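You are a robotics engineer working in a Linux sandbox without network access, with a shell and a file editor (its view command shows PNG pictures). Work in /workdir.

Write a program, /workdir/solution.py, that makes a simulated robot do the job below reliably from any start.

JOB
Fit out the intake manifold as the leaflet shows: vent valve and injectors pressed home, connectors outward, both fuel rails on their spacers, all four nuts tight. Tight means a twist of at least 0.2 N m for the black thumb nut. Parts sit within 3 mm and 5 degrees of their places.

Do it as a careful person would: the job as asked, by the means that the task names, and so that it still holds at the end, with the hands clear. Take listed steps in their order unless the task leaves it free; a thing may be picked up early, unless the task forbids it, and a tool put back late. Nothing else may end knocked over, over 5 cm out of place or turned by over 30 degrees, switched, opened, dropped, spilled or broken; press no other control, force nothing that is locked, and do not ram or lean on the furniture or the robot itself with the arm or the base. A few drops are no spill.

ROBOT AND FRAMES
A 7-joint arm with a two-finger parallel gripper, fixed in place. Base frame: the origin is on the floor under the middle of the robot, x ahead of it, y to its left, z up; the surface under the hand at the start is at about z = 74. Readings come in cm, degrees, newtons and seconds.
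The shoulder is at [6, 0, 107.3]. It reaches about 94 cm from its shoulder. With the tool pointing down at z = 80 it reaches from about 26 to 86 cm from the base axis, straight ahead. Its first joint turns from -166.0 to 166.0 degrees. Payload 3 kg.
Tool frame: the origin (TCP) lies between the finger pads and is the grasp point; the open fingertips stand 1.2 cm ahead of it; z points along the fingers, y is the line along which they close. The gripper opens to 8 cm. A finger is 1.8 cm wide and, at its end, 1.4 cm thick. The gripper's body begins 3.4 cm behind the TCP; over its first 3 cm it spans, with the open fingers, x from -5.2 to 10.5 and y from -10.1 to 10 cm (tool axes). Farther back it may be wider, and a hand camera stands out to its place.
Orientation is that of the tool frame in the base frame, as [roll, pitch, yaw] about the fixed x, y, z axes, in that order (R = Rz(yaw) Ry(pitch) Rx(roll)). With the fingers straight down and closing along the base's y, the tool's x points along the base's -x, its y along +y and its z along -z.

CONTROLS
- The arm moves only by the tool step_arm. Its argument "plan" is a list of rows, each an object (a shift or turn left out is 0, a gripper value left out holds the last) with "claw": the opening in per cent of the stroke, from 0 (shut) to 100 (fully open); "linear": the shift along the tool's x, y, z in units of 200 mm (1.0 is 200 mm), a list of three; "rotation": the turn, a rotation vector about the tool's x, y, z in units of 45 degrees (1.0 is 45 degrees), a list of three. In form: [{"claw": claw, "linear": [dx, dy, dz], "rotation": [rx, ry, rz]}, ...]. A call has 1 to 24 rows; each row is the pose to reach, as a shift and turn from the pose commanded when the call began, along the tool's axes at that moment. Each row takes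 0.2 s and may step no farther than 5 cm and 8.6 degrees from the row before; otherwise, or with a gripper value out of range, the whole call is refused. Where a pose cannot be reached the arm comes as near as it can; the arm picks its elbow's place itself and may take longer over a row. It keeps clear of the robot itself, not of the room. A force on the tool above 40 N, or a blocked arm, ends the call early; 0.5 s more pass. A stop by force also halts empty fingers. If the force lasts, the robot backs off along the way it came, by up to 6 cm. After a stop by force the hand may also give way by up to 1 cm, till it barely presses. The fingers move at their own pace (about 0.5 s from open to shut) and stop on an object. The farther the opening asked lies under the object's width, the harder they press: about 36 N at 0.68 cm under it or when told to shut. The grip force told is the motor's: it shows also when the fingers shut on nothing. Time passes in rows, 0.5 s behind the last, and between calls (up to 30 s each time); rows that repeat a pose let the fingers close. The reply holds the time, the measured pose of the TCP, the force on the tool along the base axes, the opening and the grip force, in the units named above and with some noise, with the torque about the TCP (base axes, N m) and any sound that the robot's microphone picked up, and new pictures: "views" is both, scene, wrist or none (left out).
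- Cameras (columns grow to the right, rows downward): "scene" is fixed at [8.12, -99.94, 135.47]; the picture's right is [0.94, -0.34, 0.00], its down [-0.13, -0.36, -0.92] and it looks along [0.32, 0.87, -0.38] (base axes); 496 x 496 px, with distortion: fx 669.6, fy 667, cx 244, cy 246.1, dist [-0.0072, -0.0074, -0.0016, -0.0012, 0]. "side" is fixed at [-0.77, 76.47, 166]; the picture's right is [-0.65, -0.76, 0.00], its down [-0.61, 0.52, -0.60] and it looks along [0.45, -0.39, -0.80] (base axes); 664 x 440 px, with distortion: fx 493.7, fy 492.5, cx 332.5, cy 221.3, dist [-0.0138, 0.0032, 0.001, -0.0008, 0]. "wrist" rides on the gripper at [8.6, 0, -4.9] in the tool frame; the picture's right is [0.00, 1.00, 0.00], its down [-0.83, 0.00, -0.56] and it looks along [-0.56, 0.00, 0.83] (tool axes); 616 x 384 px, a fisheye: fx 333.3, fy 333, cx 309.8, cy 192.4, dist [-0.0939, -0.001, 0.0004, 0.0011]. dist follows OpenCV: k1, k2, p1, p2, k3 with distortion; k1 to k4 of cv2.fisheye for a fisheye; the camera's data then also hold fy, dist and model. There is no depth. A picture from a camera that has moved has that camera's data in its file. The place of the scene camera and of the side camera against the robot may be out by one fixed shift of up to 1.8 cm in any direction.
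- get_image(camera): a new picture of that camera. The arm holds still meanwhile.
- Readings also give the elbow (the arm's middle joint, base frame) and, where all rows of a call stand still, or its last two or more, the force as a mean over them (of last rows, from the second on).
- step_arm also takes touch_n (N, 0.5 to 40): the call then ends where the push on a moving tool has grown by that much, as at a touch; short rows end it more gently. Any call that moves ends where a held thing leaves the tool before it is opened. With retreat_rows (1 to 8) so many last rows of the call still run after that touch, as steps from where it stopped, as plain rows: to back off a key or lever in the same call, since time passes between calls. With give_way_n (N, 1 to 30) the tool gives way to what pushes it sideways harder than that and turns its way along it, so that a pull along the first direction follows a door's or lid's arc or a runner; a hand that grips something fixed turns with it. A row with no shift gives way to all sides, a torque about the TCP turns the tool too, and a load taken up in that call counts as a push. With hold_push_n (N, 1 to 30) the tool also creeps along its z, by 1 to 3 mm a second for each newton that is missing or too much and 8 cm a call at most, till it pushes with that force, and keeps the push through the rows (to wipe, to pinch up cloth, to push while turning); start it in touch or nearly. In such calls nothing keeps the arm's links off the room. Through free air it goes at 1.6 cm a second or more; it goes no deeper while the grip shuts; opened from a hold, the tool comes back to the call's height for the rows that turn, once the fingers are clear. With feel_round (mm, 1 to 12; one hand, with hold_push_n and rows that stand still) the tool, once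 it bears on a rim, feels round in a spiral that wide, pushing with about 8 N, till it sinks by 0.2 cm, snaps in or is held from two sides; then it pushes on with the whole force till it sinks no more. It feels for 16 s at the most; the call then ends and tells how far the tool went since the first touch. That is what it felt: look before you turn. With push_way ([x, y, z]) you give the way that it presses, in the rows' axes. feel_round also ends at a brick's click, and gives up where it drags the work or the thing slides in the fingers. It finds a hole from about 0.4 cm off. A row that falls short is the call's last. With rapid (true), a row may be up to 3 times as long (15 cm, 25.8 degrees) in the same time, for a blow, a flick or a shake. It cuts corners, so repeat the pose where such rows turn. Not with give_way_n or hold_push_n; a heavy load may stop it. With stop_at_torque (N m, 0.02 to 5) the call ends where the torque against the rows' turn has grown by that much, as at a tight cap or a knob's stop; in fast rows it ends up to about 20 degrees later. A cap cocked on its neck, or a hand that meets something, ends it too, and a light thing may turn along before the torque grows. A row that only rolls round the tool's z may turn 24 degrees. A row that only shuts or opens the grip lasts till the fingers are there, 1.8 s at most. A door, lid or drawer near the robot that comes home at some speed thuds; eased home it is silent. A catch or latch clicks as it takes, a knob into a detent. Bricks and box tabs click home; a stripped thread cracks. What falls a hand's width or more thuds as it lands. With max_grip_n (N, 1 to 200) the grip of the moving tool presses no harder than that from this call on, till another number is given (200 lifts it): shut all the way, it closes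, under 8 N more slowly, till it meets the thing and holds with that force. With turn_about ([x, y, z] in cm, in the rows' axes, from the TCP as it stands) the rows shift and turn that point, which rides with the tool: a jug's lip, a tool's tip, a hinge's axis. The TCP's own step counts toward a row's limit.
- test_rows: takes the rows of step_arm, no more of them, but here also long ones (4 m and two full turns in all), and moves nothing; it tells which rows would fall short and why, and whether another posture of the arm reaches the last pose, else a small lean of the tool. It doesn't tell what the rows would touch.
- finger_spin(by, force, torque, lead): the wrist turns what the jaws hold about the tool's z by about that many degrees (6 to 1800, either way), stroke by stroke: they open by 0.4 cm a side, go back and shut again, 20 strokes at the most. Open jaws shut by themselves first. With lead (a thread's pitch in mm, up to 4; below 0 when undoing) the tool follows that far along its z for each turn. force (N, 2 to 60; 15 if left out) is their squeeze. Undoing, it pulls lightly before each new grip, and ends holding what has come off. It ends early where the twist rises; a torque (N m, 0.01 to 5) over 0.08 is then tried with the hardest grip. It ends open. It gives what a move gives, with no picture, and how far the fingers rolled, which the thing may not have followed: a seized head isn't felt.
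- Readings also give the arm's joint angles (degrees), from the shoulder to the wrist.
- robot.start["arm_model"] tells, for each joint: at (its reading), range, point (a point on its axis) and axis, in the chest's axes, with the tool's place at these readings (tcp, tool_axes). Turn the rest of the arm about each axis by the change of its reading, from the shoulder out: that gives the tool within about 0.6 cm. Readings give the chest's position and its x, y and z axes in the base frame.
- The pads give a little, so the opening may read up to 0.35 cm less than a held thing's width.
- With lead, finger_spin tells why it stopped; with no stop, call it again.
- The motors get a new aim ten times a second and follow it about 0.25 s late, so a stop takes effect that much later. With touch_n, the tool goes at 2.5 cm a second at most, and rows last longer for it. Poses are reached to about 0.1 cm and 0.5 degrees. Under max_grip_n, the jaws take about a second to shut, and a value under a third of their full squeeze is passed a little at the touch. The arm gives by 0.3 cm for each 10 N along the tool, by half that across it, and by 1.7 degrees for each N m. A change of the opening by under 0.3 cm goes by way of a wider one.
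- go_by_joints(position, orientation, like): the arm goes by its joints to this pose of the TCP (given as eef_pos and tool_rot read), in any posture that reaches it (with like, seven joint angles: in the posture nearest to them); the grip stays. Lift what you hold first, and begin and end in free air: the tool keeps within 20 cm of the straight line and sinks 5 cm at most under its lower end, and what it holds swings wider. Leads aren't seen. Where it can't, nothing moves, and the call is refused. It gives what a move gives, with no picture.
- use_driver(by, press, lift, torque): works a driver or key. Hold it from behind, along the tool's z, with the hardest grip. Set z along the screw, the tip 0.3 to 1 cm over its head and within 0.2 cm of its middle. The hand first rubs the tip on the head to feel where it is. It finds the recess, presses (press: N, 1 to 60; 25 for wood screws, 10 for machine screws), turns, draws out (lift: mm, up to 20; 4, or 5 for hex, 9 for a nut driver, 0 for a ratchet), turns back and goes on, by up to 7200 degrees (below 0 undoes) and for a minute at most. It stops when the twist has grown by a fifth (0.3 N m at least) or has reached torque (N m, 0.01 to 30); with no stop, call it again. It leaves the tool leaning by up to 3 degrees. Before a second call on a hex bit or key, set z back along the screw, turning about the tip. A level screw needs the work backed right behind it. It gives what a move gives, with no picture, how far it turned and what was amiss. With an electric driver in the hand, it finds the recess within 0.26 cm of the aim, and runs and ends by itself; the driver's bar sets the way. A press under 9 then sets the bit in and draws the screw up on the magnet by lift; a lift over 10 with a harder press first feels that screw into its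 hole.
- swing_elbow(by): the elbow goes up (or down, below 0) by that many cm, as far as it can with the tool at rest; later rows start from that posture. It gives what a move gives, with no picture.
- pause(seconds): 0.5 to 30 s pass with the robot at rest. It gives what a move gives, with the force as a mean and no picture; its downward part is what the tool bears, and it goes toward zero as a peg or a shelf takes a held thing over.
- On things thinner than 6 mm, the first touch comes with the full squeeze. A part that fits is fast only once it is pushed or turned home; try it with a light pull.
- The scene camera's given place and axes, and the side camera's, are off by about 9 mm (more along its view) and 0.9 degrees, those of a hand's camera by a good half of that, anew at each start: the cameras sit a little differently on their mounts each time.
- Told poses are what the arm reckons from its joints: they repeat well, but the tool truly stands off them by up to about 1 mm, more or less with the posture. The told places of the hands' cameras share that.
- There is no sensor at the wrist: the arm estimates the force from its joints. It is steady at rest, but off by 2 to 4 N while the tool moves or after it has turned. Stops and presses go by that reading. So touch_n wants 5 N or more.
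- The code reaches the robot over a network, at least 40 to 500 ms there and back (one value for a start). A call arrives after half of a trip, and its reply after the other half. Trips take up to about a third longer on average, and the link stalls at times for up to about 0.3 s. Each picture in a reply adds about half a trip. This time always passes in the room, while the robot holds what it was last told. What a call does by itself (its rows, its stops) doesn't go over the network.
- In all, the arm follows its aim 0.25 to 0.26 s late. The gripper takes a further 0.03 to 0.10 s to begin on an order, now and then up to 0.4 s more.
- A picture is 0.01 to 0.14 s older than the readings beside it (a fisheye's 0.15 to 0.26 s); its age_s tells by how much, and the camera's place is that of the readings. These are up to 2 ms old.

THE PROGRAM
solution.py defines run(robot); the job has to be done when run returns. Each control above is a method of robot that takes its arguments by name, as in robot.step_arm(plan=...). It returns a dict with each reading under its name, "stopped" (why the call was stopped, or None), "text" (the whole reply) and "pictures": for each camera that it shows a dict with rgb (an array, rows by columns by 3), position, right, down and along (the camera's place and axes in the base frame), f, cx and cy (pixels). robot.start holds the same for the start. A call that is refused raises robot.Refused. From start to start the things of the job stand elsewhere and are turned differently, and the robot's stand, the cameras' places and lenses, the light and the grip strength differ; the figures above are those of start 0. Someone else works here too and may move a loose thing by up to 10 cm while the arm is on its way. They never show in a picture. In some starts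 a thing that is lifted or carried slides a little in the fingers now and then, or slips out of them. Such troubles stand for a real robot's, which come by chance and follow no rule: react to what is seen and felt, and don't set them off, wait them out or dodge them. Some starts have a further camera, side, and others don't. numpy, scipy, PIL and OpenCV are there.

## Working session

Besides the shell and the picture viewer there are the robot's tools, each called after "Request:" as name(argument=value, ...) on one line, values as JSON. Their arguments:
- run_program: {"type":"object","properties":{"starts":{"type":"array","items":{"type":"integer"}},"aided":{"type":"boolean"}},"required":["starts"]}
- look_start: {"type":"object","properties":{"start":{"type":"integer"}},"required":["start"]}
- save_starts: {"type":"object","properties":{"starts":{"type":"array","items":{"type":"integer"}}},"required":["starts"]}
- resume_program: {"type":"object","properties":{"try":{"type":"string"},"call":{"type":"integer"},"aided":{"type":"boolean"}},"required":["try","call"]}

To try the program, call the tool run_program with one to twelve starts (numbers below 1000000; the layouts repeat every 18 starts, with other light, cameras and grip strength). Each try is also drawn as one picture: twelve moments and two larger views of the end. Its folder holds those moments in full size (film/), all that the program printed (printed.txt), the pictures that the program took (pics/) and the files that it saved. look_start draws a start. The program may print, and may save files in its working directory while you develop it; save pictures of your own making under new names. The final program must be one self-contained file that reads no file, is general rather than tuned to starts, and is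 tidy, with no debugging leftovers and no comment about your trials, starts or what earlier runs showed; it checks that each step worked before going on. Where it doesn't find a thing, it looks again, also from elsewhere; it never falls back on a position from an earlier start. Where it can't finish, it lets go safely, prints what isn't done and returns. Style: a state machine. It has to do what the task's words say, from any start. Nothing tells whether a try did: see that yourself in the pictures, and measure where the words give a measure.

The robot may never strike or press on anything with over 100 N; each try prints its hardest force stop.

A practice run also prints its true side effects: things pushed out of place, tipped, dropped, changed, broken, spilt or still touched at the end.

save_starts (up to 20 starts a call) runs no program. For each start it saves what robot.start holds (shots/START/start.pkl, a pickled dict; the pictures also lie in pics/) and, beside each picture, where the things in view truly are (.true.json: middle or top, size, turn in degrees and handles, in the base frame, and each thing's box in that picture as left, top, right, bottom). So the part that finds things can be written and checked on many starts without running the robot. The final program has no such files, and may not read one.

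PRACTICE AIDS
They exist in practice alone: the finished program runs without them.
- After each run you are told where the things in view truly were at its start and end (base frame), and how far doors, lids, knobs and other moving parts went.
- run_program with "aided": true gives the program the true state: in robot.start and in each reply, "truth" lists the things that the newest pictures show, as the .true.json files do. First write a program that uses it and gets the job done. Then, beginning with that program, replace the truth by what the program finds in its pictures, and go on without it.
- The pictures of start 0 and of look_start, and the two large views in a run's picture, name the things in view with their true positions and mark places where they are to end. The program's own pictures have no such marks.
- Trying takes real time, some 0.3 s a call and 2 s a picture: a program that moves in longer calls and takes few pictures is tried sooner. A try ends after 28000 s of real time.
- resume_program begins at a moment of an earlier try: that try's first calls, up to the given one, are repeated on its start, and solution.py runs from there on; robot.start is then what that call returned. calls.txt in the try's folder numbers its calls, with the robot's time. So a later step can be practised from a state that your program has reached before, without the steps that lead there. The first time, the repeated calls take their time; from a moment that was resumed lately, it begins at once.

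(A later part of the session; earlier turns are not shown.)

```bash
cd /workdir && cat src/f_survey.py
```

```text
# ----------------------------------------------------------------------------- survey

BENCH_HEIGHT = 74.0  # only roughly; it is measured together with the manifold
WANTED = {INJECTOR: 8, VALVE: 1, SPACER: 4, NUT: 4, RAIL: 2}


def bores(view, centre, half, cell):
    """Places about centre, at its height, that look like a dark bore in a bright rim, and how much; best first."""
    steps = np.arange(-half, half, cell)
    points = centre + steps[:, None] * EX + steps[:, None, None] * EY
    rgb = view.sample(view.project(points))
    grey = cv2.GaussianBlur(rgb.min(2), (0, 0), 0.12 / cell)
    hole = cv2.GaussianBlur(rgb.max(2), (0, 0), 0.2 / cell)
    rim = np.sort([np.roll(grey, np.round(way[:2] * 0.95 / cell).astype(int), (0, 1)) for way in circle(12)], 0)[2]
    likeness = (rim - hole) / (rim + hole + 30) * (norm(points - centre) < half - 1)
    peaks = (likeness == maximum_filter(likeness, int(1.8 / cell))) & (likeness > 0.1)
    order = np.argsort(-likeness[peaks])
    return points[peaks][order], likeness[peaks][order]


def find_manifold(view):
    """The manifold's frame, roughly, from the pattern of its ports, and how many of them show."""
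    eye, height = view.pose.p, BENCH_HEIGHT + PORTS[0, 2]
    spots = (bores(view, view.at_height(view.centre, height), 60, 0.2)[0][:45] - eye) @ [1, 1j, 0]
    model, count, best = PORTS @ [1, 1j, 0], 0, None
    for (a, b), (i, j) in itertools.product(itertools.permutations(spots, 2), ((0, 6), (1, 7), (2, 4), (3, 5), (0, 3))):
        factor = (b - a) / (model[j] - model[i])
        if abs(abs(factor) - 1) < 0.15:
            gaps = abs((a + factor * (model - model[i]))[:, None] - spots)
            score = np.sum(np.maximum(0, 1 - gaps.min(1) ** 2))
            if score > count:
                count, best = score, gaps
    if count < 4.6:
        return None, 0
    seen = best.min(1) < 1
    factor, shift = np.polyfit(model[seen], spots[best.argmin(1)[seen]], 1)
    origin = eye + np.array([shift.real, shift.imag, height - eye[2]]) / abs(factor) - PORTS[0, 2] * UP
    frames = [Pose(origin, turn(UP, np.degrees(np.angle(factor)) + half)) for half in (0, 180)]
    vents = [bores(view, frame(VENT), 2, 0.1)[1].max(initial=0) for frame in frames]
    return frames[np.argmax(vents)], count * (max(vents) > 0.2)


def align(frame, views):
    """A first joint estimate of the manifold's frame and the camera's mount, from the bores."""
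    places, x = np.r_[PORTS, [VENT]], np.zeros(10)

    def settle(x):
        mount = Pose(x[4:7], turn(x[7:], norm(x[7:])))
        for view in views:
            view.remount(mount)
        return Pose(frame.p + x[:3], turn(UP, x[3]) @ frame.R), mount

    def misses(x):
        points = settle(x)[0](places)
        return np.concatenate([view.project(points[k]) - pixel for view, k, pixel in sightings] + [x / 3])

    for half in (3.5, 2.0):
        sightings = []
        for view, (k, point) in itertools.product(views, enumerate(settle(x)[0](places))):
            if view.holds(view.project(point)) and angle(view.pose.p - point, UP) < 50:
                sightings += [(view, k, view.project(spot)) for spot in bores(view, point, half, 0.08)[0][:1]]
        x = least_squares(misses, x, loss="soft_l1", f_scale=0.5, max_nfev=25).x
    return settle(x)


class Chart:
    """The bench from above, at some height over it, as the evidence of all pictures for each material."""

    CELL, HALF = 0.5, 75

    def __init__(self, sight, views, height):
        steps = np.arange(-self.HALF, self.HALF + 0.1, self.CELL)
        self.frame = sight.world.frame
        points = self.frame(height * UP + steps[:, None] * EX + steps[:, None, None] * EY).reshape(-1, 3)
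        total, weight = np.zeros((len(points), OTHER + 1), np.float32), np.zeros(len(points), np.float32)
        for view in views:
            seen = sight.world.shows(view, points)
            share = (40 / norm(view.pose.p - points[seen])) ** 8
            total[seen] += share[:, None] * sight.materials(view, points[seen])
            weight[seen] += share
        self.looks = (total / (weight[:, None] + 1e-9)).reshape(len(steps), len(steps), -1)
        self.known = (weight > 0).reshape(len(steps), len(steps)).astype(np.float32)
        mat = cv2.morphologyEx(np.uint8(self.looks[..., MAT] > 0.6), cv2.MORPH_OPEN, np.ones((3, 3)))
        hull = cv2.convexHull(max(cv2.findContours(mat, cv2.RETR_EXTERNAL, cv2.CHAIN_APPROX_SIMPLE)[0], key=cv2.contourArea))
        self.known *= cv2.fillConvexPoly(0 * mat, hull, 1)
        self.outline = self.frame(np.c_[hull[:, 0] * self.CELL - self.HALF, np.zeros(len(hull))])[:, :2].astype(np.float32)

    def blank(self, points):
        """Takes the area about these points out of later searches."""
        cells = np.int32((self.frame.local(points)[:, :2] + self.HALF) / self.CELL)
        cv2.fillConvexPoly(self.known, cv2.convexHull(cells), 0)

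    def rectangles(self, material, size):
        """Poses of the likeliest patches of this material and size."""
        middle, found = (self.HALF / self.CELL,) * 2, []
        layers = np.dstack([self.looks[..., material] * self.known, self.known])
        inner = 2 * np.int32(np.array(size) / self.CELL / 2) + 1
        for yaw in range(0, 180, 3):
            turned = cv2.warpAffine(layers, cv2.getRotationMatrix2D(middle, yaw, 1), layers.shape[:2])
            inside, whole = (cv2.boxFilter(turned, -1, tuple(k.tolist()), normalize=False) for k in (inner, inner + 6))
            rim, area = whole - inside, np.prod(inner + 6) - np.prod(inner)
            score = np.minimum(inside[..., 0] / (0.7 * inside[..., 1] + 0.3 * np.prod(inner)), 0.95) \
                * ((rim[..., 1] - rim[..., 0]) / (0.7 * rim[..., 1] + 0.3 * area)) ** 2
            for row, column in np.argwhere((score == cv2.dilate(score, np.ones((15, 15)))) & (score > 0.03 + 0.5 * score.max()))[:20]:
                place = turn(UP, yaw) @ [column * self.CELL - self.HALF, row * self.CELL - self.HALF, 0]
                found.append((score[row, column], self.frame @ Pose(place, turn(UP, yaw))))
        kept = []
        for _, pose in best_of(found):
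            if all(norm(pose.p - other.p) > 0.4 * max(size) for other in kept):
                kept.append(pose)
        return kept[:4]


class Surveyor:
    """Finds the things on the bench in pictures and enters them in the world."""

    def __init__(self, sight):
        self.sight, self.world = sight, sight.world

    def take_stock(self, views):
        """Finds anew all that is not fitted."""
        world = self.world
        world.things = [t for t in world.things if t.seat is not None or t in (world.manifold, world.casting)]
        chart = Chart(self.sight, views, 1.6)
        world.mat = chart.outline
        sheet = Pose([0, -14, 0], turn(EX, -LEAFLET_LEAN))
        self.find_large(LEAFLET, 1, chart.rectangles(PAPER, (42, 28)), views, sheet)
        chart.blank(world.frame(CASTING.points))
        for leaflet in world.loose(LEAFLET):
            chart.blank(leaflet.pose(LEAFLET.points * [1.3, 1, 2]))
        for shape, count in ((RAIL, self.lacking(RAIL)), (RACK, 1), (BOARD, 1), (BLOCK, 1)):
            self.find_large(shape, count, chart.rectangles(RED if shape is RAIL else PAPER, 2 * shape.blocks[0, 3:5]), views)
            for thing in world.loose(shape):
                chart.blank(thing.pose(shape.points))
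        for board in world.loose(BOARD):
            away = (board.pose.R.T @ world.frame.R)[1, 1] > 0
            world.things.append(Thing(PEGS, board.pose @ Pose(R=turn(UP, 0 if away else 180))))
        for shape in (INJECTOR, VALVE, SPACER, NUT):
            self.find_small(shape, views)

    def lacking(self, shape):
        return WANTED[shape] - sum(t.shape is shape for t in self.world.things)

    def find_large(self, shape, count, places, views, offset=Pose()):
        found = []
        for place in places:
            if all(norm(level(t.middle - place.p)) > 6 for t in self.world.things):
                near = self.sight.nearest(views, place(2.5 * UP), 5)
                poses = [self.sight.fit(shape, place @ Pose(R=turn(UP, yaw)) @ offset, near, FLAT,
                                        reaches=(2.0, 1.0, 0.5, 0.2)) for yaw in (0, 180)]
                found.append(max(((self.sight.match(shape, o, near), o) for o in poses), key=first))
        for score, pose in best_of(found, count):
            if score > 0.42:
                self.world.things.append(Thing(shape, pose, score))

    def red_points(self, views):
        """Points in space that look red in most pictures and belong to no known thing."""
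        world, clouds = self.world, []
        for view in views:
            pixels = 4 * np.argwhere(evidence(view.smooth[::4, ::4] * self.sight.gain)[..., RED] > 0.6)[:, ::-1]
            clouds += [view.at_height(pixels[::len(pixels) // 500 + 1], world.bench + z) for z in np.arange(0.5, 19, 0.5)]
        points = np.concatenate(clouds + [[world.frame.p]])
        points = points[sum(self.sight.materials(view, points)[:, RED] > 0.5 for view in views) >= max(2, 0.7 * len(views))]
        for thing in world.things:
            if thing.shape in (RAIL, LEAFLET):
                points = points[np.any(abs(thing.pose.local(points) - thing.shape.middle) > np.ptp(thing.shape.points, axis=0) / 2 + 1.5, 1)]
        return np.unique(np.round(points / 0.6), axis=0) * 0.6

    def find_rail(self, views):
        """Adds a rail, however it lies, along the longest line of red points."""
        def beside(origin, way):
            return points[norm(np.cross(points - origin, way)) < 1.8]

        points, found = self.red_points(views), []
        if len(points) < 50:
            return
        lines = [(a, unit(b - a)) for a, b in np.random.default_rng(0).choice(points, (400, 2)) if norm(b - a) > 8]
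        origin, way = max(lines, key=lambda line: len(beside(*line)), default=(points[0], EX))
        for _ in range(3):
            near = beside(origin, way)
            origin, way = near.mean(0), np.linalg.svd(near - near.mean(0), full_matrices=False)[2][0]
        along = np.sort((near - origin) @ way)
        along = max(np.split(along, np.nonzero(np.diff(along) > 5)[0] + 1), key=len)
        places = {round(end - side * RAIL.blocks[0, 3]) for end, side in zip(np.percentile(along, (0.5, 99.5)), (-1, 1))}
        for roll in (0, 90, 270, 180, 30, 330, 60, 300, 135, 225):
            for x, side in itertools.product(places, (-1, 1)):
                across = unit(np.cross(UP, side * way))
                R = np.c_[side * way, across, np.cross(side * way, across)] @ turn(EX, roll)
                pose = self.sight.fit(RAIL, Pose(origin + x * way - R @ RAIL.core, R), views, (1.5, 1, 1, 15, 3, 3),
                                      axes=R, reaches=(1.5, 0.8, 0.4, 0.2, 0.1))
                found.append((self.sight.match(RAIL, pose, views), pose))
            if max(found, key=first)[0] > 0.72:
                break
        score, pose = max(found, key=first)
        if score > 0.45:
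            self.world.things.append(Thing(RAIL, self.refine_rail(pose, views), score, views))

    def refine_rail(self, pose, views):
        """A rail's exact pose; if it lies about flat on the bench, it is taken to do so."""
        if abs(pose.p[2] - self.world.bench) < 0.4 and angle(pose.axis, UP) < 10 and abs(pose.R[2, 0]) < 0.02:
            pose = Pose(level(pose.p) + self.world.bench * UP, turn(UP, heading(pose.R[:, 0])))
            return self.sight.fit(RAIL, pose, views, FLAT, reaches=(1.0, 0.5, 0.2, 0.1))
        return self.sight.fit(RAIL, pose, views, (0.6, 0.6, 0.6, 5, 2, 2), axes=pose.R)

    def ears_agree(self, pose, view, unseen):
        """Whether a rail's ears are where this pose has them; unseen is the answer if none is in sight."""
        points = pose((EARS[:, None] + 0.8 * UP + 0.72 * circle(12)).reshape(-1, 3))
        points = points[self.world.shows(view, points)]
        return np.mean(self.sight.materials(view, points)[:, RED] > 0.3) > 0.8 if len(points) > 8 else unseen

    def find_small(self, shape, views):
        """Adds as many parts of this shape as the world lacks."""
        world, lacking = self.world, self.lacking(shape)
        if lacking <= 0:
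            return
        leads = [(*self.trace(shape, view, pixel, views), view, pixel) for view in views for pixel in self.blobs(shape, view)]
        found, tried = [], []
        for support, point, view, pixel in best_of(leads):
            if sum(t.score > 0.62 for t in found) >= lacking + 1 or len(tried) > 3 * lacking + 12 or support < 0.15:
                break
            if sum(norm(point - other) < 1.5 for other in tried) < 2 and not world.explains(view, pixel, found):
                tried.append(point)
                near = self.sight.nearest(views, point + 0.5 * UP, 4)
                score, pose = self.identify(shape, point, near)
                if score > 0.45 and clearance([pose], [(*shape.core, 0.01, 0.01, 0.01)], world.bulky + found)[0] > 0.3:
                    found.append(Thing(shape, pose, score, near))
        world.things += sorted(found, key=lambda t: -t.score)[:lacking]

    def blobs(self, shape, view):
        """Middles of patches of the shape's telling colour that are of about its size and not accounted for."""
        mask = np.uint8(evidence(view.smooth * self.sight.gain)[..., shape.key] > 0.45)
        depth = cv2.GaussianBlur(cv2.distanceTransform(cv2.morphologyEx(mask, cv2.MORPH_CLOSE, np.ones((5, 5))),
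                                                       cv2.DIST_L2, 5), (0, 0), 1.5)
        pixels = np.argwhere((depth == cv2.dilate(depth, np.ones((11, 11)))) & (depth > 2))[:, ::-1]
        spots = view.at_height(pixels, self.world.bench + 1)
        radii = depth[pixels[:, 1], pixels[:, 0]] * norm(spots - view.pose.p) / view.focal[0] / shape.radius
        keep = view.holds(pixels) & (radii > (0.55 if shape is NUT else 0.3)) & (radii < 1.7) & self.world.beside_fingers(view, spots)
        bright = [t for t in self.world.things if t.shape.key not in (WOOD, OTHER)]
        return [pixel for pixel, spot in zip(pixels[keep], spots[keep])
                if self.world.margin(spot) > -2 and not self.world.explains(view, pixel, bright)]

    def trace(self, shape, view, pixel, views):
        """How well, at best, the other pictures agree on a point along this pixel's ray, and that point."""
        heights = np.arange(0.8, 11, 0.3)
        points = view.at_height(pixel, self.world.bench + heights)
        total, count = np.zeros(len(points)), np.zeros(len(points))
        for other in views:
            if norm(other.pose.p - view.pose.p) > 4:
                seen = self.world.shows(other, points) * np.minimum(1, 45 / norm(points - other.pose.p)) ** 3
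                total, count = total + seen * self.sight.materials(other, points)[:, shape.key], count + seen
        support = ((total + 0.3) / (count + 1) - 0.02 * heights) * self.world.shows(view, points)
        return support.max(), points[support.argmax()]

    def centre(self, shape, point, views):
        """The middle of the space about point that has the shape's telling colour in all pictures."""
        points = point + np.mgrid[-6:7, -6:7, -6:10].reshape(3, -1).T * 0.35
        points = points[points[:, 2] > self.world.bench]
        agree, count = 1.0, 0
        for view in views:
            seen = self.world.shows(view, points)
            agree, count = agree * np.where(seen, 0.03 + self.sight.materials(view, points)[:, shape.key], 0.4), count + seen
        for width in (2.5, 1.5):
            point = np.average(points, 0, 1e-12 + agree * (count > 0) * np.exp(-(norm(points - point) / width) ** 2 / 2))
        return point

    def identify(self, shape, point, views):
        """The best pose, with its score, of a part whose telling colour shows at about this point."""
        sight, point, eye, found = self.sight, self.centre(shape, point, views), views[0].pose.p, []
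        floors = {round(self.world.floor(point + UP + aside), 2) for aside in circle(5)}
        for floor, rest in itertools.product(floors, shape.rests):
            height = floor + (rest @ shape.mark)[2] - (shape.points @ rest[2]).min()
            mark = point + (eye - point) * (height - point[2]) / (eye[2] - point[2])
            sectors = [[0]] if shape.round and abs(rest[2, 2]) > 0.9 else np.arange(0, 360, 12).reshape(5, -1)
            groups = [[Pose(mark - R @ shape.mark, R) for R in (turn(UP, yaw) @ rest for yaw in yaws)] for yaws in sectors]
            found.append(sight.choose(shape, groups, views, RESTING, 1))
        best = max(found, key=first)
        if best[0] < 0.6 and len(views) > 1:
            rolls = [turn(UP, roll) for roll in range(0, 360, 360 if shape.round else 30)]
            groups = [[Pose(point - R @ shape.mark, R) for R in swing(UP, way) @ rolls] for way in sphere(70)]
            score, pose = sight.choose(shape, groups, views, FREE, 3)
            best = max(best, (score - 0.04, pose), key=first)
        return best
```

```bash
cd /workdir && cat src/g_plan.py
```

```text
# --------------------------------------------------------------------------- planning

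Grasp = collections.namedtuple("Grasp", "cost pose width opening direct")
Placing = collections.namedtuple("Placing", "cost seat pose")

GRIP_HEIGHT = {INJECTOR: 3.95, VALVE: 2.7, SPACER: 2.4, NUT: 1.85, RAIL: 1.6}
SLACK = 0.45  # how far each finger opens to let go
STEEP = 42    # a part that slants more than this is righted by its top end
CARRY = 8.0   # the added cost of a grasp that serves only to move a part to a better place
PROBE = [(0, 0, 4, 0.1, 0.1, 4)]  # an upright needle, for telling how far things stand from a place


def slant(hold):
    """By how much a held part is turned, between the pads, from hanging along the fingers."""
    return np.degrees(np.arctan2(-hold.axis[0], -hold.axis[2]))


def pivoted(hold, degrees):
    """The held part after it has turned between the pads to this slant."""
    return hold.turned(turn(EY, degrees - slant(hold)), hold(hold.local(0.2 * UP) * UP))


def top_first(shape, hold):
    """A spacer has no top of its own: the end nearer the hand serves."""
    return hold @ Pose(SPACER.height * UP, UPENDED) if shape is SPACER and hold.axis[2] > 0 else hold


def squared(hold):
    """A held rail once its flanks lie flat on the pads."""
    return hold.turned(swing(hold.R[:, 1], EY * np.sign(hold.R[1, 1])), np.zeros(3))


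def aligned(shape, hold, target, tool):
    """The tool pose that brings a held part to target; for a round part the one turned least from tool."""
    if shape.round:
        held = tool @ hold
        target = Pose(target.p, swing(held.axis, target.axis) @ held.R)
    return target @ hold.inverse()


class Planner:
    """Chooses poses and paths that the arm reaches and that keep clear of what is known."""

    def __init__(self, world, arm):
        self.world, self.arm, self.chain = world, arm, arm.chain
        self.failed = []  # tool poses at which something did not work

    def room(self, poses, boxes, skipped=()):
        return np.minimum(clearance(poses, boxes, self.world.others(*skipped)), lowest(poses, boxes) - self.world.bench)

    def arm_room(self, q):
        """The gap between the wrist with the forearm and the things, in these postures."""
        _, _, points, axes = self.chain.forward(q)
        poses = [Pose(p, np.c_[np.cross(y, z), y, z]) for p, y, z in zip(points[:, 5], axes[:, 5], -axes[:, 4])]
        return self.room(poses, np.array([[0, 3.8, 0, 3, 9, 4.8], [0, 3.8, 13, 4.8, 9, 16]]))

    def effort(self, poses):
        """The cost of being at these poses: strain, the turn to get there, and failures there."""
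        q, strain = self.chain.inverse(poses)
        cost = np.where(self.arm_room(q) > 0.5, 2 * strain + abs(q[:, 6] - self.arm.joints[6]) / 900, np.inf)
        p, R = stack(poses)
        for pose in self.failed:
            alike = 1.8 * (np.einsum("nij,ij->n", R, pose.R) > 2.85) + 1.5 * (abs(R[:, :, 1] @ pose.R[:, 1]) > 0.95)
            cost += alike * (norm(p - pose.p) < 2)
        return cost

    def tightness(self, poses, gap, skipped, lifts=(0.6, 2.0, 4.0, 7.0)):
        """The cost of narrow room for the hand at these poses and above them; infinite where there is none."""
        boxes = hand_boxes(gap)
        above = np.min([self.room([o.shifted(lift * UP) for o in poses], boxes, skipped) for lift in lifts], 0)
        return np.where(np.minimum(self.room(poses, boxes, skipped), above) > 0.1, 4 * ramp(above, 0.85, 0) ** 2, np.inf)

    def tracks(self, sweep):
        """Ways with the ends and turns of a sweep: itself, and lanes over, before and behind the manifold."""
        yield sweep
        a, b = self.world.frame.local([sweep[0].p, sweep[-1].p])
        for lane in (0, -3, 3, -16, 16):
            corners = self.world.frame([a, *((np.clip(u, -26, 26), lane, z) for u, _, z in (a, b)), b])
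            gone = np.r_[0, np.cumsum(norm(np.diff(corners, axis=0)) + 1e-6)]
            places = np.transpose([np.interp(np.linspace(0, gone[-1], len(sweep)), gone, along) for along in corners.T])
            yield [Pose(p, o.R) for p, o in zip(places, sweep)]

    def raised(self, track, floors, clear):
        """A path over the track, as little above the floors as is clear, with a rise and a descent at its ends."""
        heights, blocked = np.array(floors), np.arange(len(track))
        while len(blocked):
            poses = [track[k].shifted((heights[k] + more - track[k].p[2]) * UP) for k in blocked for more in (0, 3)]
            blocked = blocked[~clear(poses).reshape(-1, 2).all(1)]
            heights[blocked] += 0.8
        gone = np.cumsum([0] + [d + a / 8 for d, a in (a.apart(b) for a, b in zip(track, track[1:]))])
        heights = np.max(heights - 0.9 * np.maximum(0, abs(gone - gone[:, None]) - 1.5), 1)
        across = [o.shifted((z - o.p[2]) * UP) for o, z in zip(track, heights)]
        up, down = ([track[k].toward(across[k], share) for share in np.arange(10) / 10] for k in (0, -1))
        return up + across + down[::-1]

    def hazard(self, path, shape, hold):
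        """How likely a part that fell from this path would be lost, off the bench or down between the runners."""
        held = [o @ hold for o in path]
        middles = np.array([o(shape.middle) for o in held])
        u, v, _ = abs(self.world.frame.local(middles)).T
        over_plenum = (u < 20) & (v < 5)
        bounce = 1 + 0.35 * np.maximum(0, lowest(held, shape.boxes) - self.world.bench - LEDGE[2] * over_plenum)
        to_runners = np.where(over_plenum, 5 - v, 1.5 * np.hypot(np.maximum(0, u - 20), np.maximum(0, v - 12)))
        to_edge = np.array([self.world.margin(p) for p in middles])
        spans = [max(d, a / 3) for d, a in (a.apart(b) for a, b in zip(path, path[1:]))]
        return spans @ (0.02 + 0.5 * np.exp(-to_runners / bounce) + np.exp(-np.maximum(0, to_edge) / bounce))[1:]

    def route(self, goal, gap, thing=None, hold=None):
        """A clear path to goal. A part is carried low, and where a fall would do least harm."""
        def room(poses):
            gaps = self.room(poses, boxes, [thing])
            return np.minimum(gaps, self.room([o @ hold for o in poses], thing.shape.boxes, [thing])) if hold else gaps

        boxes, margin, (sweep, postures) = hand_boxes(gap), 1.2 if hold else 1.8, self.arm.sweep(goal)
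        if not sweep:
            raise Setback("out of reach")
        gaps = room(sweep)
        if np.all(np.array(goal.apart(sweep[0])) < (5, 45)) and gaps.min() > max(0.3, min(margin, *gaps[[0, -1]] - 0.1)):
            return sweep
        heights = stack(sweep)[0][:, 2]
        under = np.minimum(lowest(sweep, boxes), lowest([o @ hold for o in sweep], thing.shape.boxes) if hold else np.inf)
        floors = heights - under + self.world.bench + (2.5 if hold else 5)
        kept = [0, -1] if hold else slice(None)
        floors[kept] = np.maximum(floors, heights)[kept]
        options = []
        for track in self.tracks(sweep):
            path = self.raised(track, floors, lambda poses: room(poses) > margin)
            q, strain = self.chain.inverse(path[10:-10:2], postures[::2])
            cost = 20 * np.sum(np.isinf(strain)) + 100 * np.sum(self.arm_room(q) < 0.3)
            options.append((cost + (self.hazard(path, thing.shape, hold) if hold else 0), path))
            if options[-1][0] == 0:
                break
        return min(options, key=first)[1]

    def leap(self, goal):
        """A pose over goal, with its posture, to go to by the joints where rows would let the elbow drift; or None."""
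        arm, high = self.arm, goal.shifted(max(0, self.arm.aim.p[2] - goal.p[2]) * UP)
        (q,), (strain,) = self.chain.inverse([high])
        if strain < 1 and (abs(arm.joints[2]) > 25 or abs(arm.joints[6] - q[6]) > 90):
            postures = np.linspace(arm.joints, q, 40)
            p, R = self.chain.forward(postures)[:2]
            if (self.room(list(map(Pose, p, R)), hand_boxes(arm.gap)).min() > 1.9 and self.arm_room(postures).min() > 1.9
                    and norm(p - np.linspace(p[0], p[-1], 40)).max() < 17 and p[:, 2].min() > min(p[[0, -1], 2]) - 4):
                return high, q
        return None

    def viewpoint(self, target, distance, turned=0, lean=8, skipped=()):
        """A pose for a picture of target, as near as can be to the given turn from facing outward and lean."""
        options = [(abs(more) / 30 + extra / 25 + back / 8,
                    viewpoint(target, distance + back, heading(target - self.chain.shoulder) + turned + more, lean + extra))
                   for more in (0, -30, 30, -60, 60, -120, 120, 180) for extra in (0, 10, 20, 30, 40) for back in (0, 6, 14)]
        costs, poses = zip(*options)
        costs = costs + self.effort(poses) + 100 * (self.room(poses, hand_boxes(8)) < 1.9)
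        costs += [6 * self.world.hidden((o @ CAMERA).p, target + 0.7 * sphere(6), skipped).mean() for o in poses]
        if costs.min() > 99:
            raise Setback("no place to look from")
        return poses[costs.argmin()]

    def way_out(self, gap, thing, hold):
        """The direction in which the hand, with what it holds, gets clear most easily."""
        now = self.arm.aim

        def room(way):
            path = [now.shifted(way * far) for far in (0.7, 1.5, 2.5, 4)]
            gaps = self.room(path, hand_boxes(gap), [thing])
            return np.minimum(0.6, np.minimum(gaps, self.room([o @ hold for o in path], thing.shape.boxes, [thing]))).sum() + way[2]

        return max([UP, -now.axis, *unit(UP + 0.6 * circle(8))], key=room)

    def closings(self, thing, direct):
        """Directions in which the fingers may close on a thing, each with a cost."""
        R, axis = thing.pose.R, thing.pose.axis
        if thing.shape is RAIL:
            ways = [(abs(yaw) / 8, R @ turn(UP, yaw) @ turn(EX, roll) @ EY)
                    for roll in range(-20, 21, 5) for yaw in ((0,) if direct else (0, -4, 4))]
        elif not direct:
            ways = [(2 * np.sin(2 * np.radians(angle(way, axis))) ** 2, way) for way in self.world.frame.R.dot(circle(24)[:12].T).T]
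        elif thing.shape is INJECTOR:
            ways = [((off / 13) ** 2, R @ turn(UP, off) @ EY) for off in (-15, -10, -5, 0, 5, 10, 15)]
            ways += [(0.6 + (off / 25) ** 2, R @ turn(UP, off) @ EX) for off in (-20, -10, 0, 10, 20)]
        else:
            start = unit(np.cross(axis, UP if abs(axis[2]) < 0.98 else self.world.frame.R[:, 0]))
            ways = [(0, turn(axis, degrees) @ start) for degrees in range(0, 180, 15)]
        return [(cost + 3.5 * abs(way[2]), side * way) for cost, way in ways for side in (-1, 1) if abs(way[2]) < 0.55]

    def grip_places(self, thing, R, direct):
        """Where on a thing the tool may stand, each with a cost."""
        shape, height = thing.shape, GRIP_HEIGHT[thing.shape]
        if shape is RAIL:  # by its middle to lift it, by an end to tow it
            spots = [(x * x / 3, x) for x in np.arange(-2.8, 3, 0.7)] if direct else \
                [(abs(x - 19) / 3, side * x) for x in np.arange(17.1, 20.4, 0.4) for side in (-1, 1)]
            return [(cost + rise, thing.pose([x, 0, height + rise])) for cost, x in spots for rise in (0, 0.4, 0.7)]
        heights = [height]
        if shape is SPACER:
            heights = [shape.core[2] + (height - shape.core[2]) * round(thing.pose.axis[2])]
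        if not direct:
            heights = [shape.core[2]] + [z for z in np.arange(0.6, shape.height, 0.9) if abs(thing.pose.axis @ R[:, 1]) < 0.8]
        rises = (0, 0.2, 0.4, 0.6, 0.85) + (1.1, 1.35) * int(shape is SPACER and abs(thing.pose.axis[2]) > 0.9)
        return [(1.5 * rise ** 2 + 3 * abs(x) + (not direct) * abs(z - height) / 3, thing.pose(z * UP) + rise * UP + x * R[:, 0])
                for z in heights for rise in rises for x in ((0,) if direct and not shape.round else (0, -0.45, 0.45))]

    def grasp_options(self, thing, direct):
        """Costs and poses, cheapest first."""
        options = []
        for (cost, way), pitch in itertools.product(self.closings(thing, direct), range(-40, 51 if direct else 71, 10)):
            z = turn(way, pitch) @ unit(way * way[2] - UP)
            R = np.c_[np.cross(way, z), way, z]
            for more, place in self.grip_places(thing, R, direct):
                askew = direct and slant(top_first(thing.shape, Pose(place, R).inverse() @ thing.pose))
                more += (askew / 120) ** 4 if thing.shape is INJECTOR else abs(askew) / 40
                options.append((cost + more + (pitch / 45) ** 2 + CARRY * (not direct), Pose(place, R)))
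        floors = lowest([pose for _, pose in options], hand_boxes(2))
        return sorted(itertools.compress(options, floors > self.world.bench + 0.1), key=first)

    def grasp(self, thing, seats, limit=np.inf):
        """The best grasp of a thing, if any. A direct one lets it be fitted at one of the seats, another only moved."""
        cloud = thing.pose(np.r_[thing.shape.points, thing.shape.skin[:, :3]])
        best, verdicts = Grasp(limit, None, 0, 0, False), {}
        for direct in (True, False) if seats else (False,):
            options = self.grasp_options(thing, direct) if direct or best.cost > CARRY else []
            while options and options[0][0] < best.cost - 0.15 * (best.cost % CARRY if best.pose else 0):
                batch, options = [self.enclose(cloud, *option, direct) for option in options[:150]], options[150:]
                for grasp in self.feasible(thing, [grasp for grasp in batch if grasp], best.cost):
                    if grasp.cost < best.cost:
                        key = direct, grasp.pose.R.round(2).tobytes()
                        if key not in verdicts:
                            verdicts[key] = self.outlook(thing, grasp, seats)
                        best = min(best, grasp._replace(cost=grasp.cost + verdicts[key], direct=direct and verdicts[key] < CARRY), key=first)
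        return best if best.pose else None

    @staticmethod
    def enclose(cloud, cost, pose, direct):
        """The grasp with the fingers evenly about what lies between them."""
        x, y, z = pose.local(cloud).T
        padded, passed = y[(abs(x) < 0.9) & (abs(z - 0.2) < 1)], y[(abs(x) < 1.1) & (z < 1.3)]
        if len(padded) and np.ptp(padded) > 1.2 and not np.any((abs(x) < 2.2) & (z < -3.2)):
            middle = (padded.min() + padded.max()) / 2
            if abs(passed - middle).max() < 3.75:
                return Grasp(cost, pose.shifted(middle * pose.R[:, 1]), np.ptp(padded), 2 * abs(passed - middle).max(), direct)
        return None

    def feasible(self, thing, grasps, limit):
        """Those of the grasps that are in reach and have room, with their openings; cheapest first."""
        sized, found = collections.defaultdict(list), []
        gaps = self.room([g.pose for g in grasps], hand_boxes(0)[6:], [thing]) if grasps else []
        for (grasp, gap), (slack, cost) in itertools.product(zip(grasps, gaps), ((0.7, 0), (0.45, 0.4), (0.22, 1.2))):
            if gap > 0.1 and grasp.cost + cost < limit:
                sized[min(8.0, round(5 * grasp.opening + 10 * slack) / 5)].append(grasp._replace(cost=grasp.cost + cost))
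        for opening, group in sized.items():
            boxes = hand_boxes(opening)
            group = list(itertools.compress(group, self.room([g.pose for g in group], boxes[:6], [thing]) > 0.1))
            if group:
                poses = [g.pose for g in group]
                way_in = np.min([self.room([o.shifted(-back * o.axis) for o in poses], boxes, [thing]) for back in (1.5, 3.5, 7)]
                                + [clearance(poses, boxes[7:], [thing]) - 0.1], 0)
                costs = np.minimum(self.tightness(poses, opening, [thing]), 2.5 + 4 * ramp(way_in, 0.85, 0) ** 2)
                costs[way_in < 0.1] = np.inf
                found += [g._replace(cost=g.cost + cost, opening=opening) for g, cost in zip(group, costs) if g.cost + cost < limit]
        efforts = np.maximum(*(self.effort([g.pose.shifted(-back * g.pose.axis) for g in found]) for back in (0, 7))) if found else []
        return sorted((g._replace(cost=g.cost + effort) for g, effort in zip(found, efforts) if np.isfinite(effort)), key=first)

    def outlook(self, thing, grasp, seats):
        """What it would cost to fit a thing, or else to set it down, after this grasp."""
        hold = top_first(thing.shape, grasp.pose.inverse() @ thing.pose)
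        if thing.shape is RAIL:
            return grasp.direct and 0.5 * self.placing(thing, squared(hold), seats).cost
        cost = 0.5 * self.righting(thing, hold, seats)[0] if grasp.direct else np.inf
        return cost if cost < CARRY else CARRY * grasp.direct + 0.5 * self.lowered(thing.shape, hold, grasp.pose, grasp.width)[0]

    def righting(self, thing, hold, seats):
        """The cost of fitting a held part, and the slant to which it has to be turned next, if any."""
        options, now = [(self.placing(thing, hold, seats).cost, None)], slant(hold)
        cocked = thing.shape is INJECTOR and 0.5 < abs(hold.R[1, 1]) < 0.972  # it would roll off its connector's edge
        if thing.shape in (INJECTOR, VALVE, SPACER) and options[0][0] > 1.2:
            if abs(now) < STEEP:
                options += [(self.placing(thing, pivoted(hold, degrees), seats).cost + 1, degrees)
                            for degrees in (0, -12, 12) if abs(degrees - now) > 7 and not cocked]
            elif abs(now) < 118:
                degrees = np.sign(now) * (18 if thing.shape is INJECTOR else 28)
                options.append((self.righting(thing, pivoted(hold, degrees), seats)[0] + 1, degrees))
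        return min(options, key=first)

    def placing(self, thing, hold, seats):
        """The best seat and tool pose for a held part."""
        yaws = range(0, 360, 15 if thing.shape.round else 360)
        options = [(seat, self.world.frame @ seat.pose @ Pose(R=turn(UP, yaw)) @ hold.inverse()) for seat in seats for yaw in yaws]
        poses, tilt = [pose for _, pose in options], angle(hold.axis, -UP)
        if tilt > 62:
            return Placing(np.inf, None, None)
        x, y, z = hold(thing.shape.points).T
        gap = np.ptp(np.r_[0, y[(abs(x) < 1) & (z < 1.3)]]) + 2 * SLACK
        stud = [self.world.manifold] * (thing.shape in (SPACER, NUT))
        cramped = np.array([seat.cramped for seat, _ in options])  # such seats go first, while there is a choice
        costs = self.effort(poses) + self.tightness(poses, gap, [thing] + stud) + (tilt / 35) ** 2 + 1.6 * (cramped.max() - cramped)
        if stud:
            costs += np.where(clearance(poses, hand_boxes(gap), stud) > 0.1, 0, np.inf)
        return Placing(costs.min(), *options[costs.argmin()])

    def coaxial(self, point, gap, skipped):
        """The best pose with the fingers straight down at this point."""
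        poses = [Pose(point, self.world.frame.R @ hand_down(yaw)) for yaw in range(0, 360, 15)]
        costs = self.effort(poses) + self.tightness(poses, gap, skipped)
        if not np.isfinite(costs.min()):
            raise Setback("no room above a fitted part")
        return poses[costs.argmin()]

    def stroke(self, thing, hold, degrees):
        """A path along which the plenum's blind end turns a lightly held part to this slant."""
        before, side = slant(hold), np.sign(slant(hold) - degrees)
        holds = [pivoted(hold, now) for now in np.linspace(before, degrees, 8)]
        if abs(before) < STEEP:  # sideways, with its foot against the wall
            R, path = turn(EY, 8 - side * degrees) @ hand_down(90 - 90 * side), []
            for turned in holds:
                points, foot = turned(thing.shape.points) @ R.T, R @ turned.p
                edge = min(foot[2] + 1.1, -1.5)
                path.append(Pose(LEDGE - [points[points[:, 2] < edge, 0].min(initial=0), foot[1], edge], R))
            start = path[0].shifted(1.2 * EX)
        else:  # downward, with its top end on the edge
            R = hand_down(90 + 90 * side)
            points = hold(thing.shape.points) @ R.T
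            touch = -points[points[:, 0] < -1, 2].min(initial=0)
            path = [Pose(LEDGE + [1.3, -(R @ hold(thing.shape.core))[1], z], R) for z in np.linspace(touch, -2.3, 8)]
            start = path[0].shifted(1.2 * UP)
        options = []
        for aside in (0, -1.8, 1.8, -3.6, 3.6):
            poses = [self.world.frame @ o.shifted(aside * EY) for o in [start] + path]
            gap = min(self.room(poses, hand_boxes(self.arm.gap), [thing, self.world.casting]).min(),
                      self.room([o @ h for o, h in zip(poses[1:], holds)], thing.shape.boxes, [thing, self.world.casting]).min())
            if gap > 0.1 and np.isfinite(self.chain.inverse(poses)[1]).all():
                options.append((min(gap, 1) - abs(aside) / 20, poses))
        if not options:
            raise Setback(f"no way to right the {thing.shape.name}")
        return max(options, key=first)[1]

    def lowered(self, shape, hold, now, gap):
        """The tool pose, pitched from now, that best stands the held part on the bench, with its cost."""
        options, boxes = [], hand_boxes(gap + 1.5)
        now = now.turned(swing(now.R[:, 1], level(now.R[:, 1])), now.p)
        for pitch in range(-100, 101, 10) if shape is not RAIL else range(-50, 51, 2):
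            tool = now.turned(turn(now.R[:, 1], pitch), now.p)
            held = tool @ hold
            foot, hand = held(shape.points)[:, 2].min(), lowest([tool], boxes)[0] - 0.25
            askew = min(angle(held.R[2], rest[2]) for rest in shape.rests) * (1 + 4 * (shape is RAIL))
            askew += angle(held.axis, UP) * shape.round * (1 + (shape is NUT))
            options.append((3 * max(0, foot - hand) + askew / 30 + (angle(tool.axis, -UP) / 50) ** 4,
                            tool.shifted((self.world.bench - min(foot, hand)) * UP)))
        return min(options, key=first)

    def free_place(self, thing, hold):
        """A tool pose that sets the held part down in an open place within easy reach."""
        world, low = self.world, self.lowered(thing.shape, hold, self.arm.aim, self.arm.gap)[1]
        spots = [world.frame([u, v, 0]) for u in range(-56, 57, 2) for v in range(-24, 31, 2)]
        spots = [Pose(p) for p in spots if world.margin(p) > 5 and 33 < norm(level(p - self.chain.shoulder)) < 74]
        others = world.others(thing)
        merit = clearance(spots, PROBE, others, 7.0) + clearance(spots, PROBE, [world.casting] + world.loose(LEAFLET), 14.0) / 2
        merit += [min(15, world.margin(o.p)) / 2.5 - norm(o.p - low.p) / 25 for o in spots]
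        foot = level(low(hold(thing.shape.middle))) + world.bench * UP
        options = [(abs(yaw) / 200 - merit[k], low.turned(turn(UP, yaw), foot).shifted(spots[k].p - foot))
                   for k in np.argsort(-merit)[:150:3] for yaw in range(-180, 180, 30)]
        costs, poses = zip(*options)
        costs = costs + self.effort(poses) + self.tightness([o.shifted(0.3 * UP) for o in poses], self.arm.gap + 1.5, [thing])
        costs += 100 * (clearance([o @ hold for o in poses], thing.shape.boxes, others) < 0.8)
        if costs.min() > 50:
            raise Setback("no free place")
        return poses[costs.argmin()]

    def towing(self, rail, seats):
        """Tool poses by which a rail, held by its end, is towed lengthwise to where its middle can be taken."""
        now, start, boxes, options = self.arm.aim, rail.pose, hand_boxes(self.arm.gap + 2 * SLACK), []
        along = start.R[:, 0] * np.sign(start.local(now.p)[0])
        high = now.turned(turn(np.cross(along, UP), 13), start.p - RAIL.blocks[0, 3] * along)
        for way in np.arange(1, 48, 0.7)[:, None] * along:
            rail.pose = start.shifted(way)
            if min(clearance([rail.pose], RAIL.boxes, self.world.others(rail)), self.room([high.shifted(way)], boxes, [rail])) < 0.3:
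                break
            cost = self.tightness([now.shifted(way)], self.arm.gap + 2 * SLACK, [rail])[0] + norm(way) / 30
            limit = min([CARRY - 1] + [option[0] for option in options]) - cost
            grasp = limit > 0 and self.grasp(rail, seats, limit)
            if grasp:
                options.append((cost + grasp.cost, [high, high.shifted(way), now.shifted(way)]))
        rail.pose = start
        return min(options, key=first)[1] if options else []

    def hemmed_in(self, thing, seats):
        """Whether a part would be hard to take once these seats are filled."""
        fitted = [Thing(seat.shape, self.world.frame @ seat.pose) for seat in seats]
        if clearance([Pose(thing.middle)], PROBE, fitted, 12.0)[0] > 11:
            return False
        now = self.grasp(thing, [])
        self.world.things += fitted
        later = now and self.grasp(thing, [], now.cost + 3)
        self.world.things = self.world.others(*fitted)
        return not later
```

```bash
cd /workdir && cat src/h_hand.py
```

```text
# ----------------------------------------------------------------------------- skills

EMPTY = 0.9   # fingers closer than this hold nothing
TIGHT = 0.24  # N m: what a nut needs, and a margin for the reading
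TORQUE = 0.3  # N m: what is aimed at
PUSH = {VALVE: 18, INJECTOR: 11, SPACER: 6}


class Hand:
    """Looking, fetching and handling. Each skill checks its outcome and raises Setback if it failed."""

    def __init__(self, arm, sight):
        self.arm, self.sight, self.world = arm, sight, sight.world
        self.planner, self.surveyor = Planner(self.world, arm), Surveyor(sight)
        self.part = self.hold = None  # what is held, and its pose in the tool frame

    def expect(self, ran=True):
        if self.part:
            self.part.pose = self.arm.pose @ self.hold
            if self.arm.gap < EMPTY:
                raise Setback(f"the {self.part.shape.name} slipped out")
        if not ran:
            raise Setback(self.arm.stopped)

    def travel(self, goal, opening=None, **options):
        leap = not self.part and self.planner.leap(goal)
        if leap:
            self.arm.leap(*leap)
        path = self.planner.route(goal, opening or self.arm.gap, self.part, self.hold)
        arrived = self.arm.glide(path, step=2.6 if self.part else 4.7, opening=opening, **options)
        if not arrived and self.arm.gap > EMPTY:
            self.planner.failed.append(goal)
        self.expect(arrived)

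    def shift(self, by, **options):
        self.expect(self.arm.move(self.arm.aim.shifted(by), **options))

    def look(self, target, distance, turned=0, lean=8, skipped=()):
        self.travel(self.planner.viewpoint(target, distance, turned, lean, skipped), opening=8, rest=2, look=True)
        return self.arm.view

    def search(self, shape, place):
        """Looks about a place for a part that the world lacks. Tells whether one was found."""
        surveyor, views, lacking = self.surveyor, [], self.surveyor.lacking(shape)
        target = level(place) + (self.world.floor(place + 5 * UP) + 2) * UP
        if shape is RAIL:
            surveyor.find_rail([self.look(target, 40, turned, lean) for turned, lean in ((-70, 17), (0, 30), (0, 0), (70, 17))])
        for distance, turns in ((27, (-70, 70)), (38, (20, -150))) * (shape is not RAIL):
            if surveyor.lacking(shape) == lacking:
                views += [self.look(target, distance, turned, 17) for turned in turns]
                surveyor.find_small(shape, views)
        return surveyor.lacking(shape) < lacking

    def confirm(self, thing, view):
        """Refines a loose part's pose with a close picture. Tells whether the part is still there."""
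        shape, sight = thing.shape, self.sight
        self.world.things.remove(thing)
        for views in ([view, *thing.views[:2]], [view]):
            if shape is RAIL:
                pose = self.surveyor.refine_rail(thing.pose, views)
            else:
                kept = sight.fit(shape, thing.pose, views, FREE if len(views) > 1 else RESTING)
                score, pose = self.surveyor.identify(shape, thing.pose(shape.mark), views)
                pose = kept if sight.match(shape, kept, views) > score + 0.05 else pose
            score = sight.match(shape, pose, [view])
            note("confirm", len(views), "%.2f" % score, np.round(thing.pose.apart(pose), 2), shape=shape, pose=pose)  #dev
            if score > 0.45 and (shape is not RAIL or self.surveyor.ears_agree(pose, view, unseen=bool(thing.views))):
                thing.pose, thing.views = pose, views
                self.world.things.append(thing)
                return True
        return False

    def measure(self, thing, home):
        """Measures how a part sits in its seat. Tells whether it is there at all."""
        shape, sight, own = thing.shape, self.sight, [thing]
        if shape is RAIL:
            views = [self.look(home(ear), 21, 0, lean, own) for ear, leans in zip(EARS, ((45, 0), (0, 45))) for lean in leans]
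            pose = sight.fit(shape, home, views, (0.5, 0.5, 1.5, 5, 5, 2), own, home.R, (1.0, 0.5, 0.3, 0.15, 0.1))
            score, thing.pose = sight.match(shape, pose, views, own), pose
        else:
            views = [self.look(home(shape.middle), 19, 0, lean, own) for lean in (45, 0)]
            groups = [[home @ Pose(rise * UP, turn(UP, yaw)) for rise in (0, 0.6, 1.2)] for yaw in range(0, 360, 360 if shape.round else 15)]
            pose = sight.fit(shape, home, views, (0.2, 0.2, 0.5, 3, 3, 15), own)
            score, thing.pose = max((sight.match(shape, pose, views, own) + 0.03, pose),
                                    sight.choose(shape, groups, views, (0.2, 0.2, 0.5, 3, 3, 15), 2, own), key=first)
        thing.views = views
        note("check %.2f" % score, np.round(home.local(thing.pose.p), 2), np.round(rotvec(home.R.T @ thing.pose.R), 1), shape=shape, pose=thing.pose)  #dev
        return score > 0.45

    def approach(self, thing, grasp):
        """Goes up to a thing and returns a close picture of it."""
        before, points = grasp.pose.shifted(-7 * grasp.pose.axis), thing.pose(thing.shape.points)
        if self.world.hidden((before @ CAMERA).p, points[norm(points - grasp.pose.p) < 6], [thing]).mean() > 0.4:
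            return self.look(grasp.pose.p, 18, skipped=[thing])
        self.travel(before, opening=grasp.opening, rest=2, look=True)
        return self.arm.view

    def pick(self, thing, grasp):
        """Takes hold of a thing. Tells whether it sits in the fingers as planned."""
        arm, before = self.arm, grasp.pose.shifted(-7 * grasp.pose.axis)
        self.travel(before, opening=grasp.opening, rest=1)
        if arm.move(grasp.pose, step=0.5, rest=1, touch_n=7) or norm(arm.pose.p - grasp.pose.p) < 0.5:
            arm.grip()
            if arm.gap > EMPTY:
                hold = top_first(thing.shape, arm.pose.inverse() @ thing.pose)
                self.part, self.hold = thing, squared(hold) if thing.shape is RAIL else hold
                return abs(arm.gap - grasp.width + 0.1) < (0.9 if thing.shape is RAIL else 0.45)
            arm.open(grasp.opening)
        arm.move(before, step=2)
        raise Setback(f"the fingers did not get hold of the {thing.shape.name}")

    def lift(self):
        self.shift(3 * self.planner.way_out(self.arm.gap, self.part, self.hold), step=0.8)

    def release(self, slack=SLACK):
        """Opens and draws back along the fingers."""
        arm = self.arm
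        self.part.pose, self.part.views = arm.pose @ self.hold, ()
        self.part = self.hold = None
        arm.open(min(8, arm.gap + 2 * slack))
        arm.move(arm.aim.shifted(-5.5 * arm.aim.axis), step=1.5)

    def put_down(self):
        """Sets the held part down in an open place."""
        goal = self.planner.free_place(self.part, self.hold)
        self.travel(goal.shifted(3 * UP), rest=1)
        self.arm.move(goal.shifted(0.05 * UP), step=0.35, rest=1, touch_n=9 if self.part.shape is RAIL else 6)
        self.release(0.75)

    def see_hold(self, spread):
        """Measures how the part sits in the fingers; its slant may be off by spread degrees."""
        sight, view, shape, own = self.sight, self.arm.picture(), self.part.shape, [self.part]
        axis = view.tool.R @ self.hold.axis
        across = unit(np.cross(view.tool.R[:, 1], axis))
        axes = np.c_[across, np.cross(axis, across), axis]
        slanted = [view.tool @ pivoted(self.hold, slant(self.hold) + more) for more in range(-spread, spread + 1, 10)]
        if shape is RAIL:  # the pads square it, and nothing in sight marks its length
            poses = [sight.fit(shape, pose, [view], (0.01, 0.07, 0.5, 0.3, 10, 0.01), own, axes) for pose in slanted]
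            score, pose = max(((sight.match(shape, pose, [view], own), pose) for pose in poses), key=first)
            pose = pose @ Pose(EX * (pose.local(view.tool(0.6 * UP)) - self.hold.local(0.6 * UP)))
        else:
            groups = [[pose.shifted(x * across + z * axis) for x in (-0.5, 0, 0.5) for z in (-1, -0.5, 0, 0.5, 1)] for pose in slanted]
            kept = sight.fit(shape, view.tool @ self.hold, [view], (0.07, 0.1, 0.5, 3, 10, 8), own, axes, (0.3, 0.15, 0.1, 0.1))
            score, pose = max((sight.match(shape, kept, [view], own) + 0.04, kept),
                              sight.choose(shape, groups, [view], (0.3, 0.1, 0.5, 3, 10, 8), 3, own, axes), key=first)
        note("hold %.2f" % score, np.round(view.tool.local(pose(GRIP_HEIGHT[shape] * UP)), 2), "slant %.1f" % slant(view.tool.inverse() @ pose), np.round(self.hold.apart(view.tool.inverse() @ pose), 2), shape=shape, pose=pose)  #dev
        if score < 0.45:
            raise Setback(f"the {shape.name} does not sit in the fingers as it should")
        self.part.pose, self.hold = pose, view.tool.inverse() @ pose

    def right(self, degrees):
        """Turns the held part between the pads to about this slant."""
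        start, *path = self.planner.stroke(self.part, self.hold, degrees)
        self.travel(start, rest=1)
        self.arm.send([self.arm.aim] * 3, opening=0, max_grip_n=3)
        self.arm.move(*path, step=0.5, rest=1, touch_n=14)
        self.arm.grip()
        self.hold = pivoted(self.hold, degrees)
        clear = self.arm.aim.shifted(0.8 * self.world.frame.R[:, 0])
        self.expect(self.arm.move(clear, Pose(level(clear.p) + start.p * UP, clear.R), step=1.5, rest=3, look=True))
        self.see_hold(40)

    def line_up(self, placing):
        """Holds the part just over its seat. Returns the tool pose at which it will be home."""
        seat, goal, world = placing.seat, placing.pose, self.world
        above = (seat.depth + 0.9) * UP
        self.travel(goal.shifted(above + 1.5 * UP))
        for _ in range(4):
            self.expect(self.arm.move(goal.shifted(above), step=0.8, rest=3, look=True))
            self.see_hold(20)
            frame = self.sight.fit(MANIFOLD, world.frame, [self.arm.view], (0.15, 0.15, 0.03, 0.01, 0.01, 0.1),
                                   [world.manifold], reaches=(0.25, 0.12, 0.1))
            before, goal = goal, aligned(seat.shape, self.hold, frame @ seat.pose, goal)
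            note("line up", np.round(frame(seat.pose.p) - world.frame(seat.pose.p), 2), np.round(before.apart(goal), 2))  #dev
            if self.planner.room([goal], hand_boxes(self.arm.gap)[2:], [self.part])[0] < 0 or angle(goal.axis, -UP) > 62:
                raise Setback(f"the {seat.shape.name} has shifted in the fingers")
            if np.all(np.array(before.apart(goal)) < (0.6, 4)):
                self.expect(self.arm.move(goal.shifted(above - 0.4 * UP), step=0.3, rest=1))
                note("line err", np.round(self.arm.pose.p - goal.p - above + 0.4 * UP, 2), np.round(rotvec(self.arm.pose.R @ goal.R.T), 2))  #dev
                return goal
        raise Setback(f"the {seat.shape.name} does not keep still in the fingers")

    def insert(self, goal, seat):
        """Lowers the part into its bore or onto its stud, feeling for the way if need be. Tells whether it went in."""
        def height():
            return arm.pose.p[2] - goal.p[2]

        arm, shape, sounds = self.arm, seat.shape, len(self.arm.sounds)
        if not arm.move(goal.shifted((seat.depth - (0.7 if shape is NUT else 0.95)) * UP), step=0.15, rest=1, touch_n=5):
            self.expect()
            if height() > seat.depth - 0.6:
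                arm.move(arm.aim, rest=3, hold_push_n=8, feel_round=9 if shape is RAIL else 4, push_way=(-arm.aim.R[2]).tolist())
                note("felt", np.round(arm.pose.p - goal.p, 2))  #dev
        self.expect()
        if shape in (VALVE, INJECTOR):
            self.press(PUSH[shape])
            return len(arm.sounds) > sounds or height() < 0.1
        if shape is not NUT:
            arm.move(arm.aim.shifted((goal.p[2] + 0.1 - arm.aim.p[2]) * UP), step=0.3, rest=1, touch_n=8)
        return height() < {NUT: 1.2, SPACER: 3.5, RAIL: 0.5}[shape]

    def press(self, force):
        """Pushes down, by small steps, until the push has grown to this force."""
        arm = self.arm
        for _ in range(20):
            if arm.force[2] > force:
                return
            self.shift(-np.clip((force - arm.force[2]) / 45, 0.08, 0.25) * UP, rest=2)
        raise Setback("the part gives way")

    def straddle(self, thing, point):
        """Sets the open fingers about a fitted part, from straight above."""
        opening = 2 * thing.shape.radius + 1.3
        goal = self.planner.coaxial(point, opening, [thing, self.world.manifold])
        self.travel(goal.shifted(2.5 * UP), opening=opening, rest=1)
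        self.expect(self.arm.move(goal, step=0.5, rest=1, touch_n=7))

    def adjust(self, thing, home):
        """Takes a fitted part by its top, turns it as its seat wants and presses it home."""
        arm, shape = self.arm, thing.shape
        point = level(home.p) + thing.pose.p * UP + (shape.height if shape is INJECTOR else GRIP_HEIGHT[shape]) * UP
        self.straddle(thing, point)
        arm.grip()
        if not shape.round:
            arm.move(arm.aim.turned(turn(UP, heading(home.R[:, 1]) - heading(thing.pose.R[:, 1])), point), rest=2)
        self.press(PUSH[shape])
        arm.open(arm.gap + 2 * SLACK)
        self.shift(4 * UP, step=1.5)

    def tighten(self, nut, home):
        """Runs a nut down its stud and tightens it with the hardest grip. Tells whether it came tight."""
        arm, low, rise = self.arm, home((GRIP_HEIGHT[NUT] - 0.4) * UP), np.clip(nut.pose.p[2] - home.p[2], 0, 1)
        self.straddle(nut, low + (0.6 + rise) * UP)
        twists = [0] if rise < 0.1 else []
        for _ in range(10):
            arm.call("finger_spin", by=90 if twists else 1800, force=60 if twists else 15, torque=TORQUE, lead=1.0)
            reached = re.search(r"about ([0-9.]+) N m|rose to the torque", arm.stopped or "")
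            twists = twists + [float(reached[1] or TORQUE)] if reached else []
            if TORQUE in twists or len(twists) > 3 or arm.pose.p[2] < low[2] or (arm.stopped and not reached):
                break
        note("spun", max(twists, default=0) >= TIGHT, twists, arm.stopped, np.round(arm.pose.p - low, 2))  #dev
        self.shift(5 * UP, step=1.5)
        return max(twists, default=0) >= TIGHT
```

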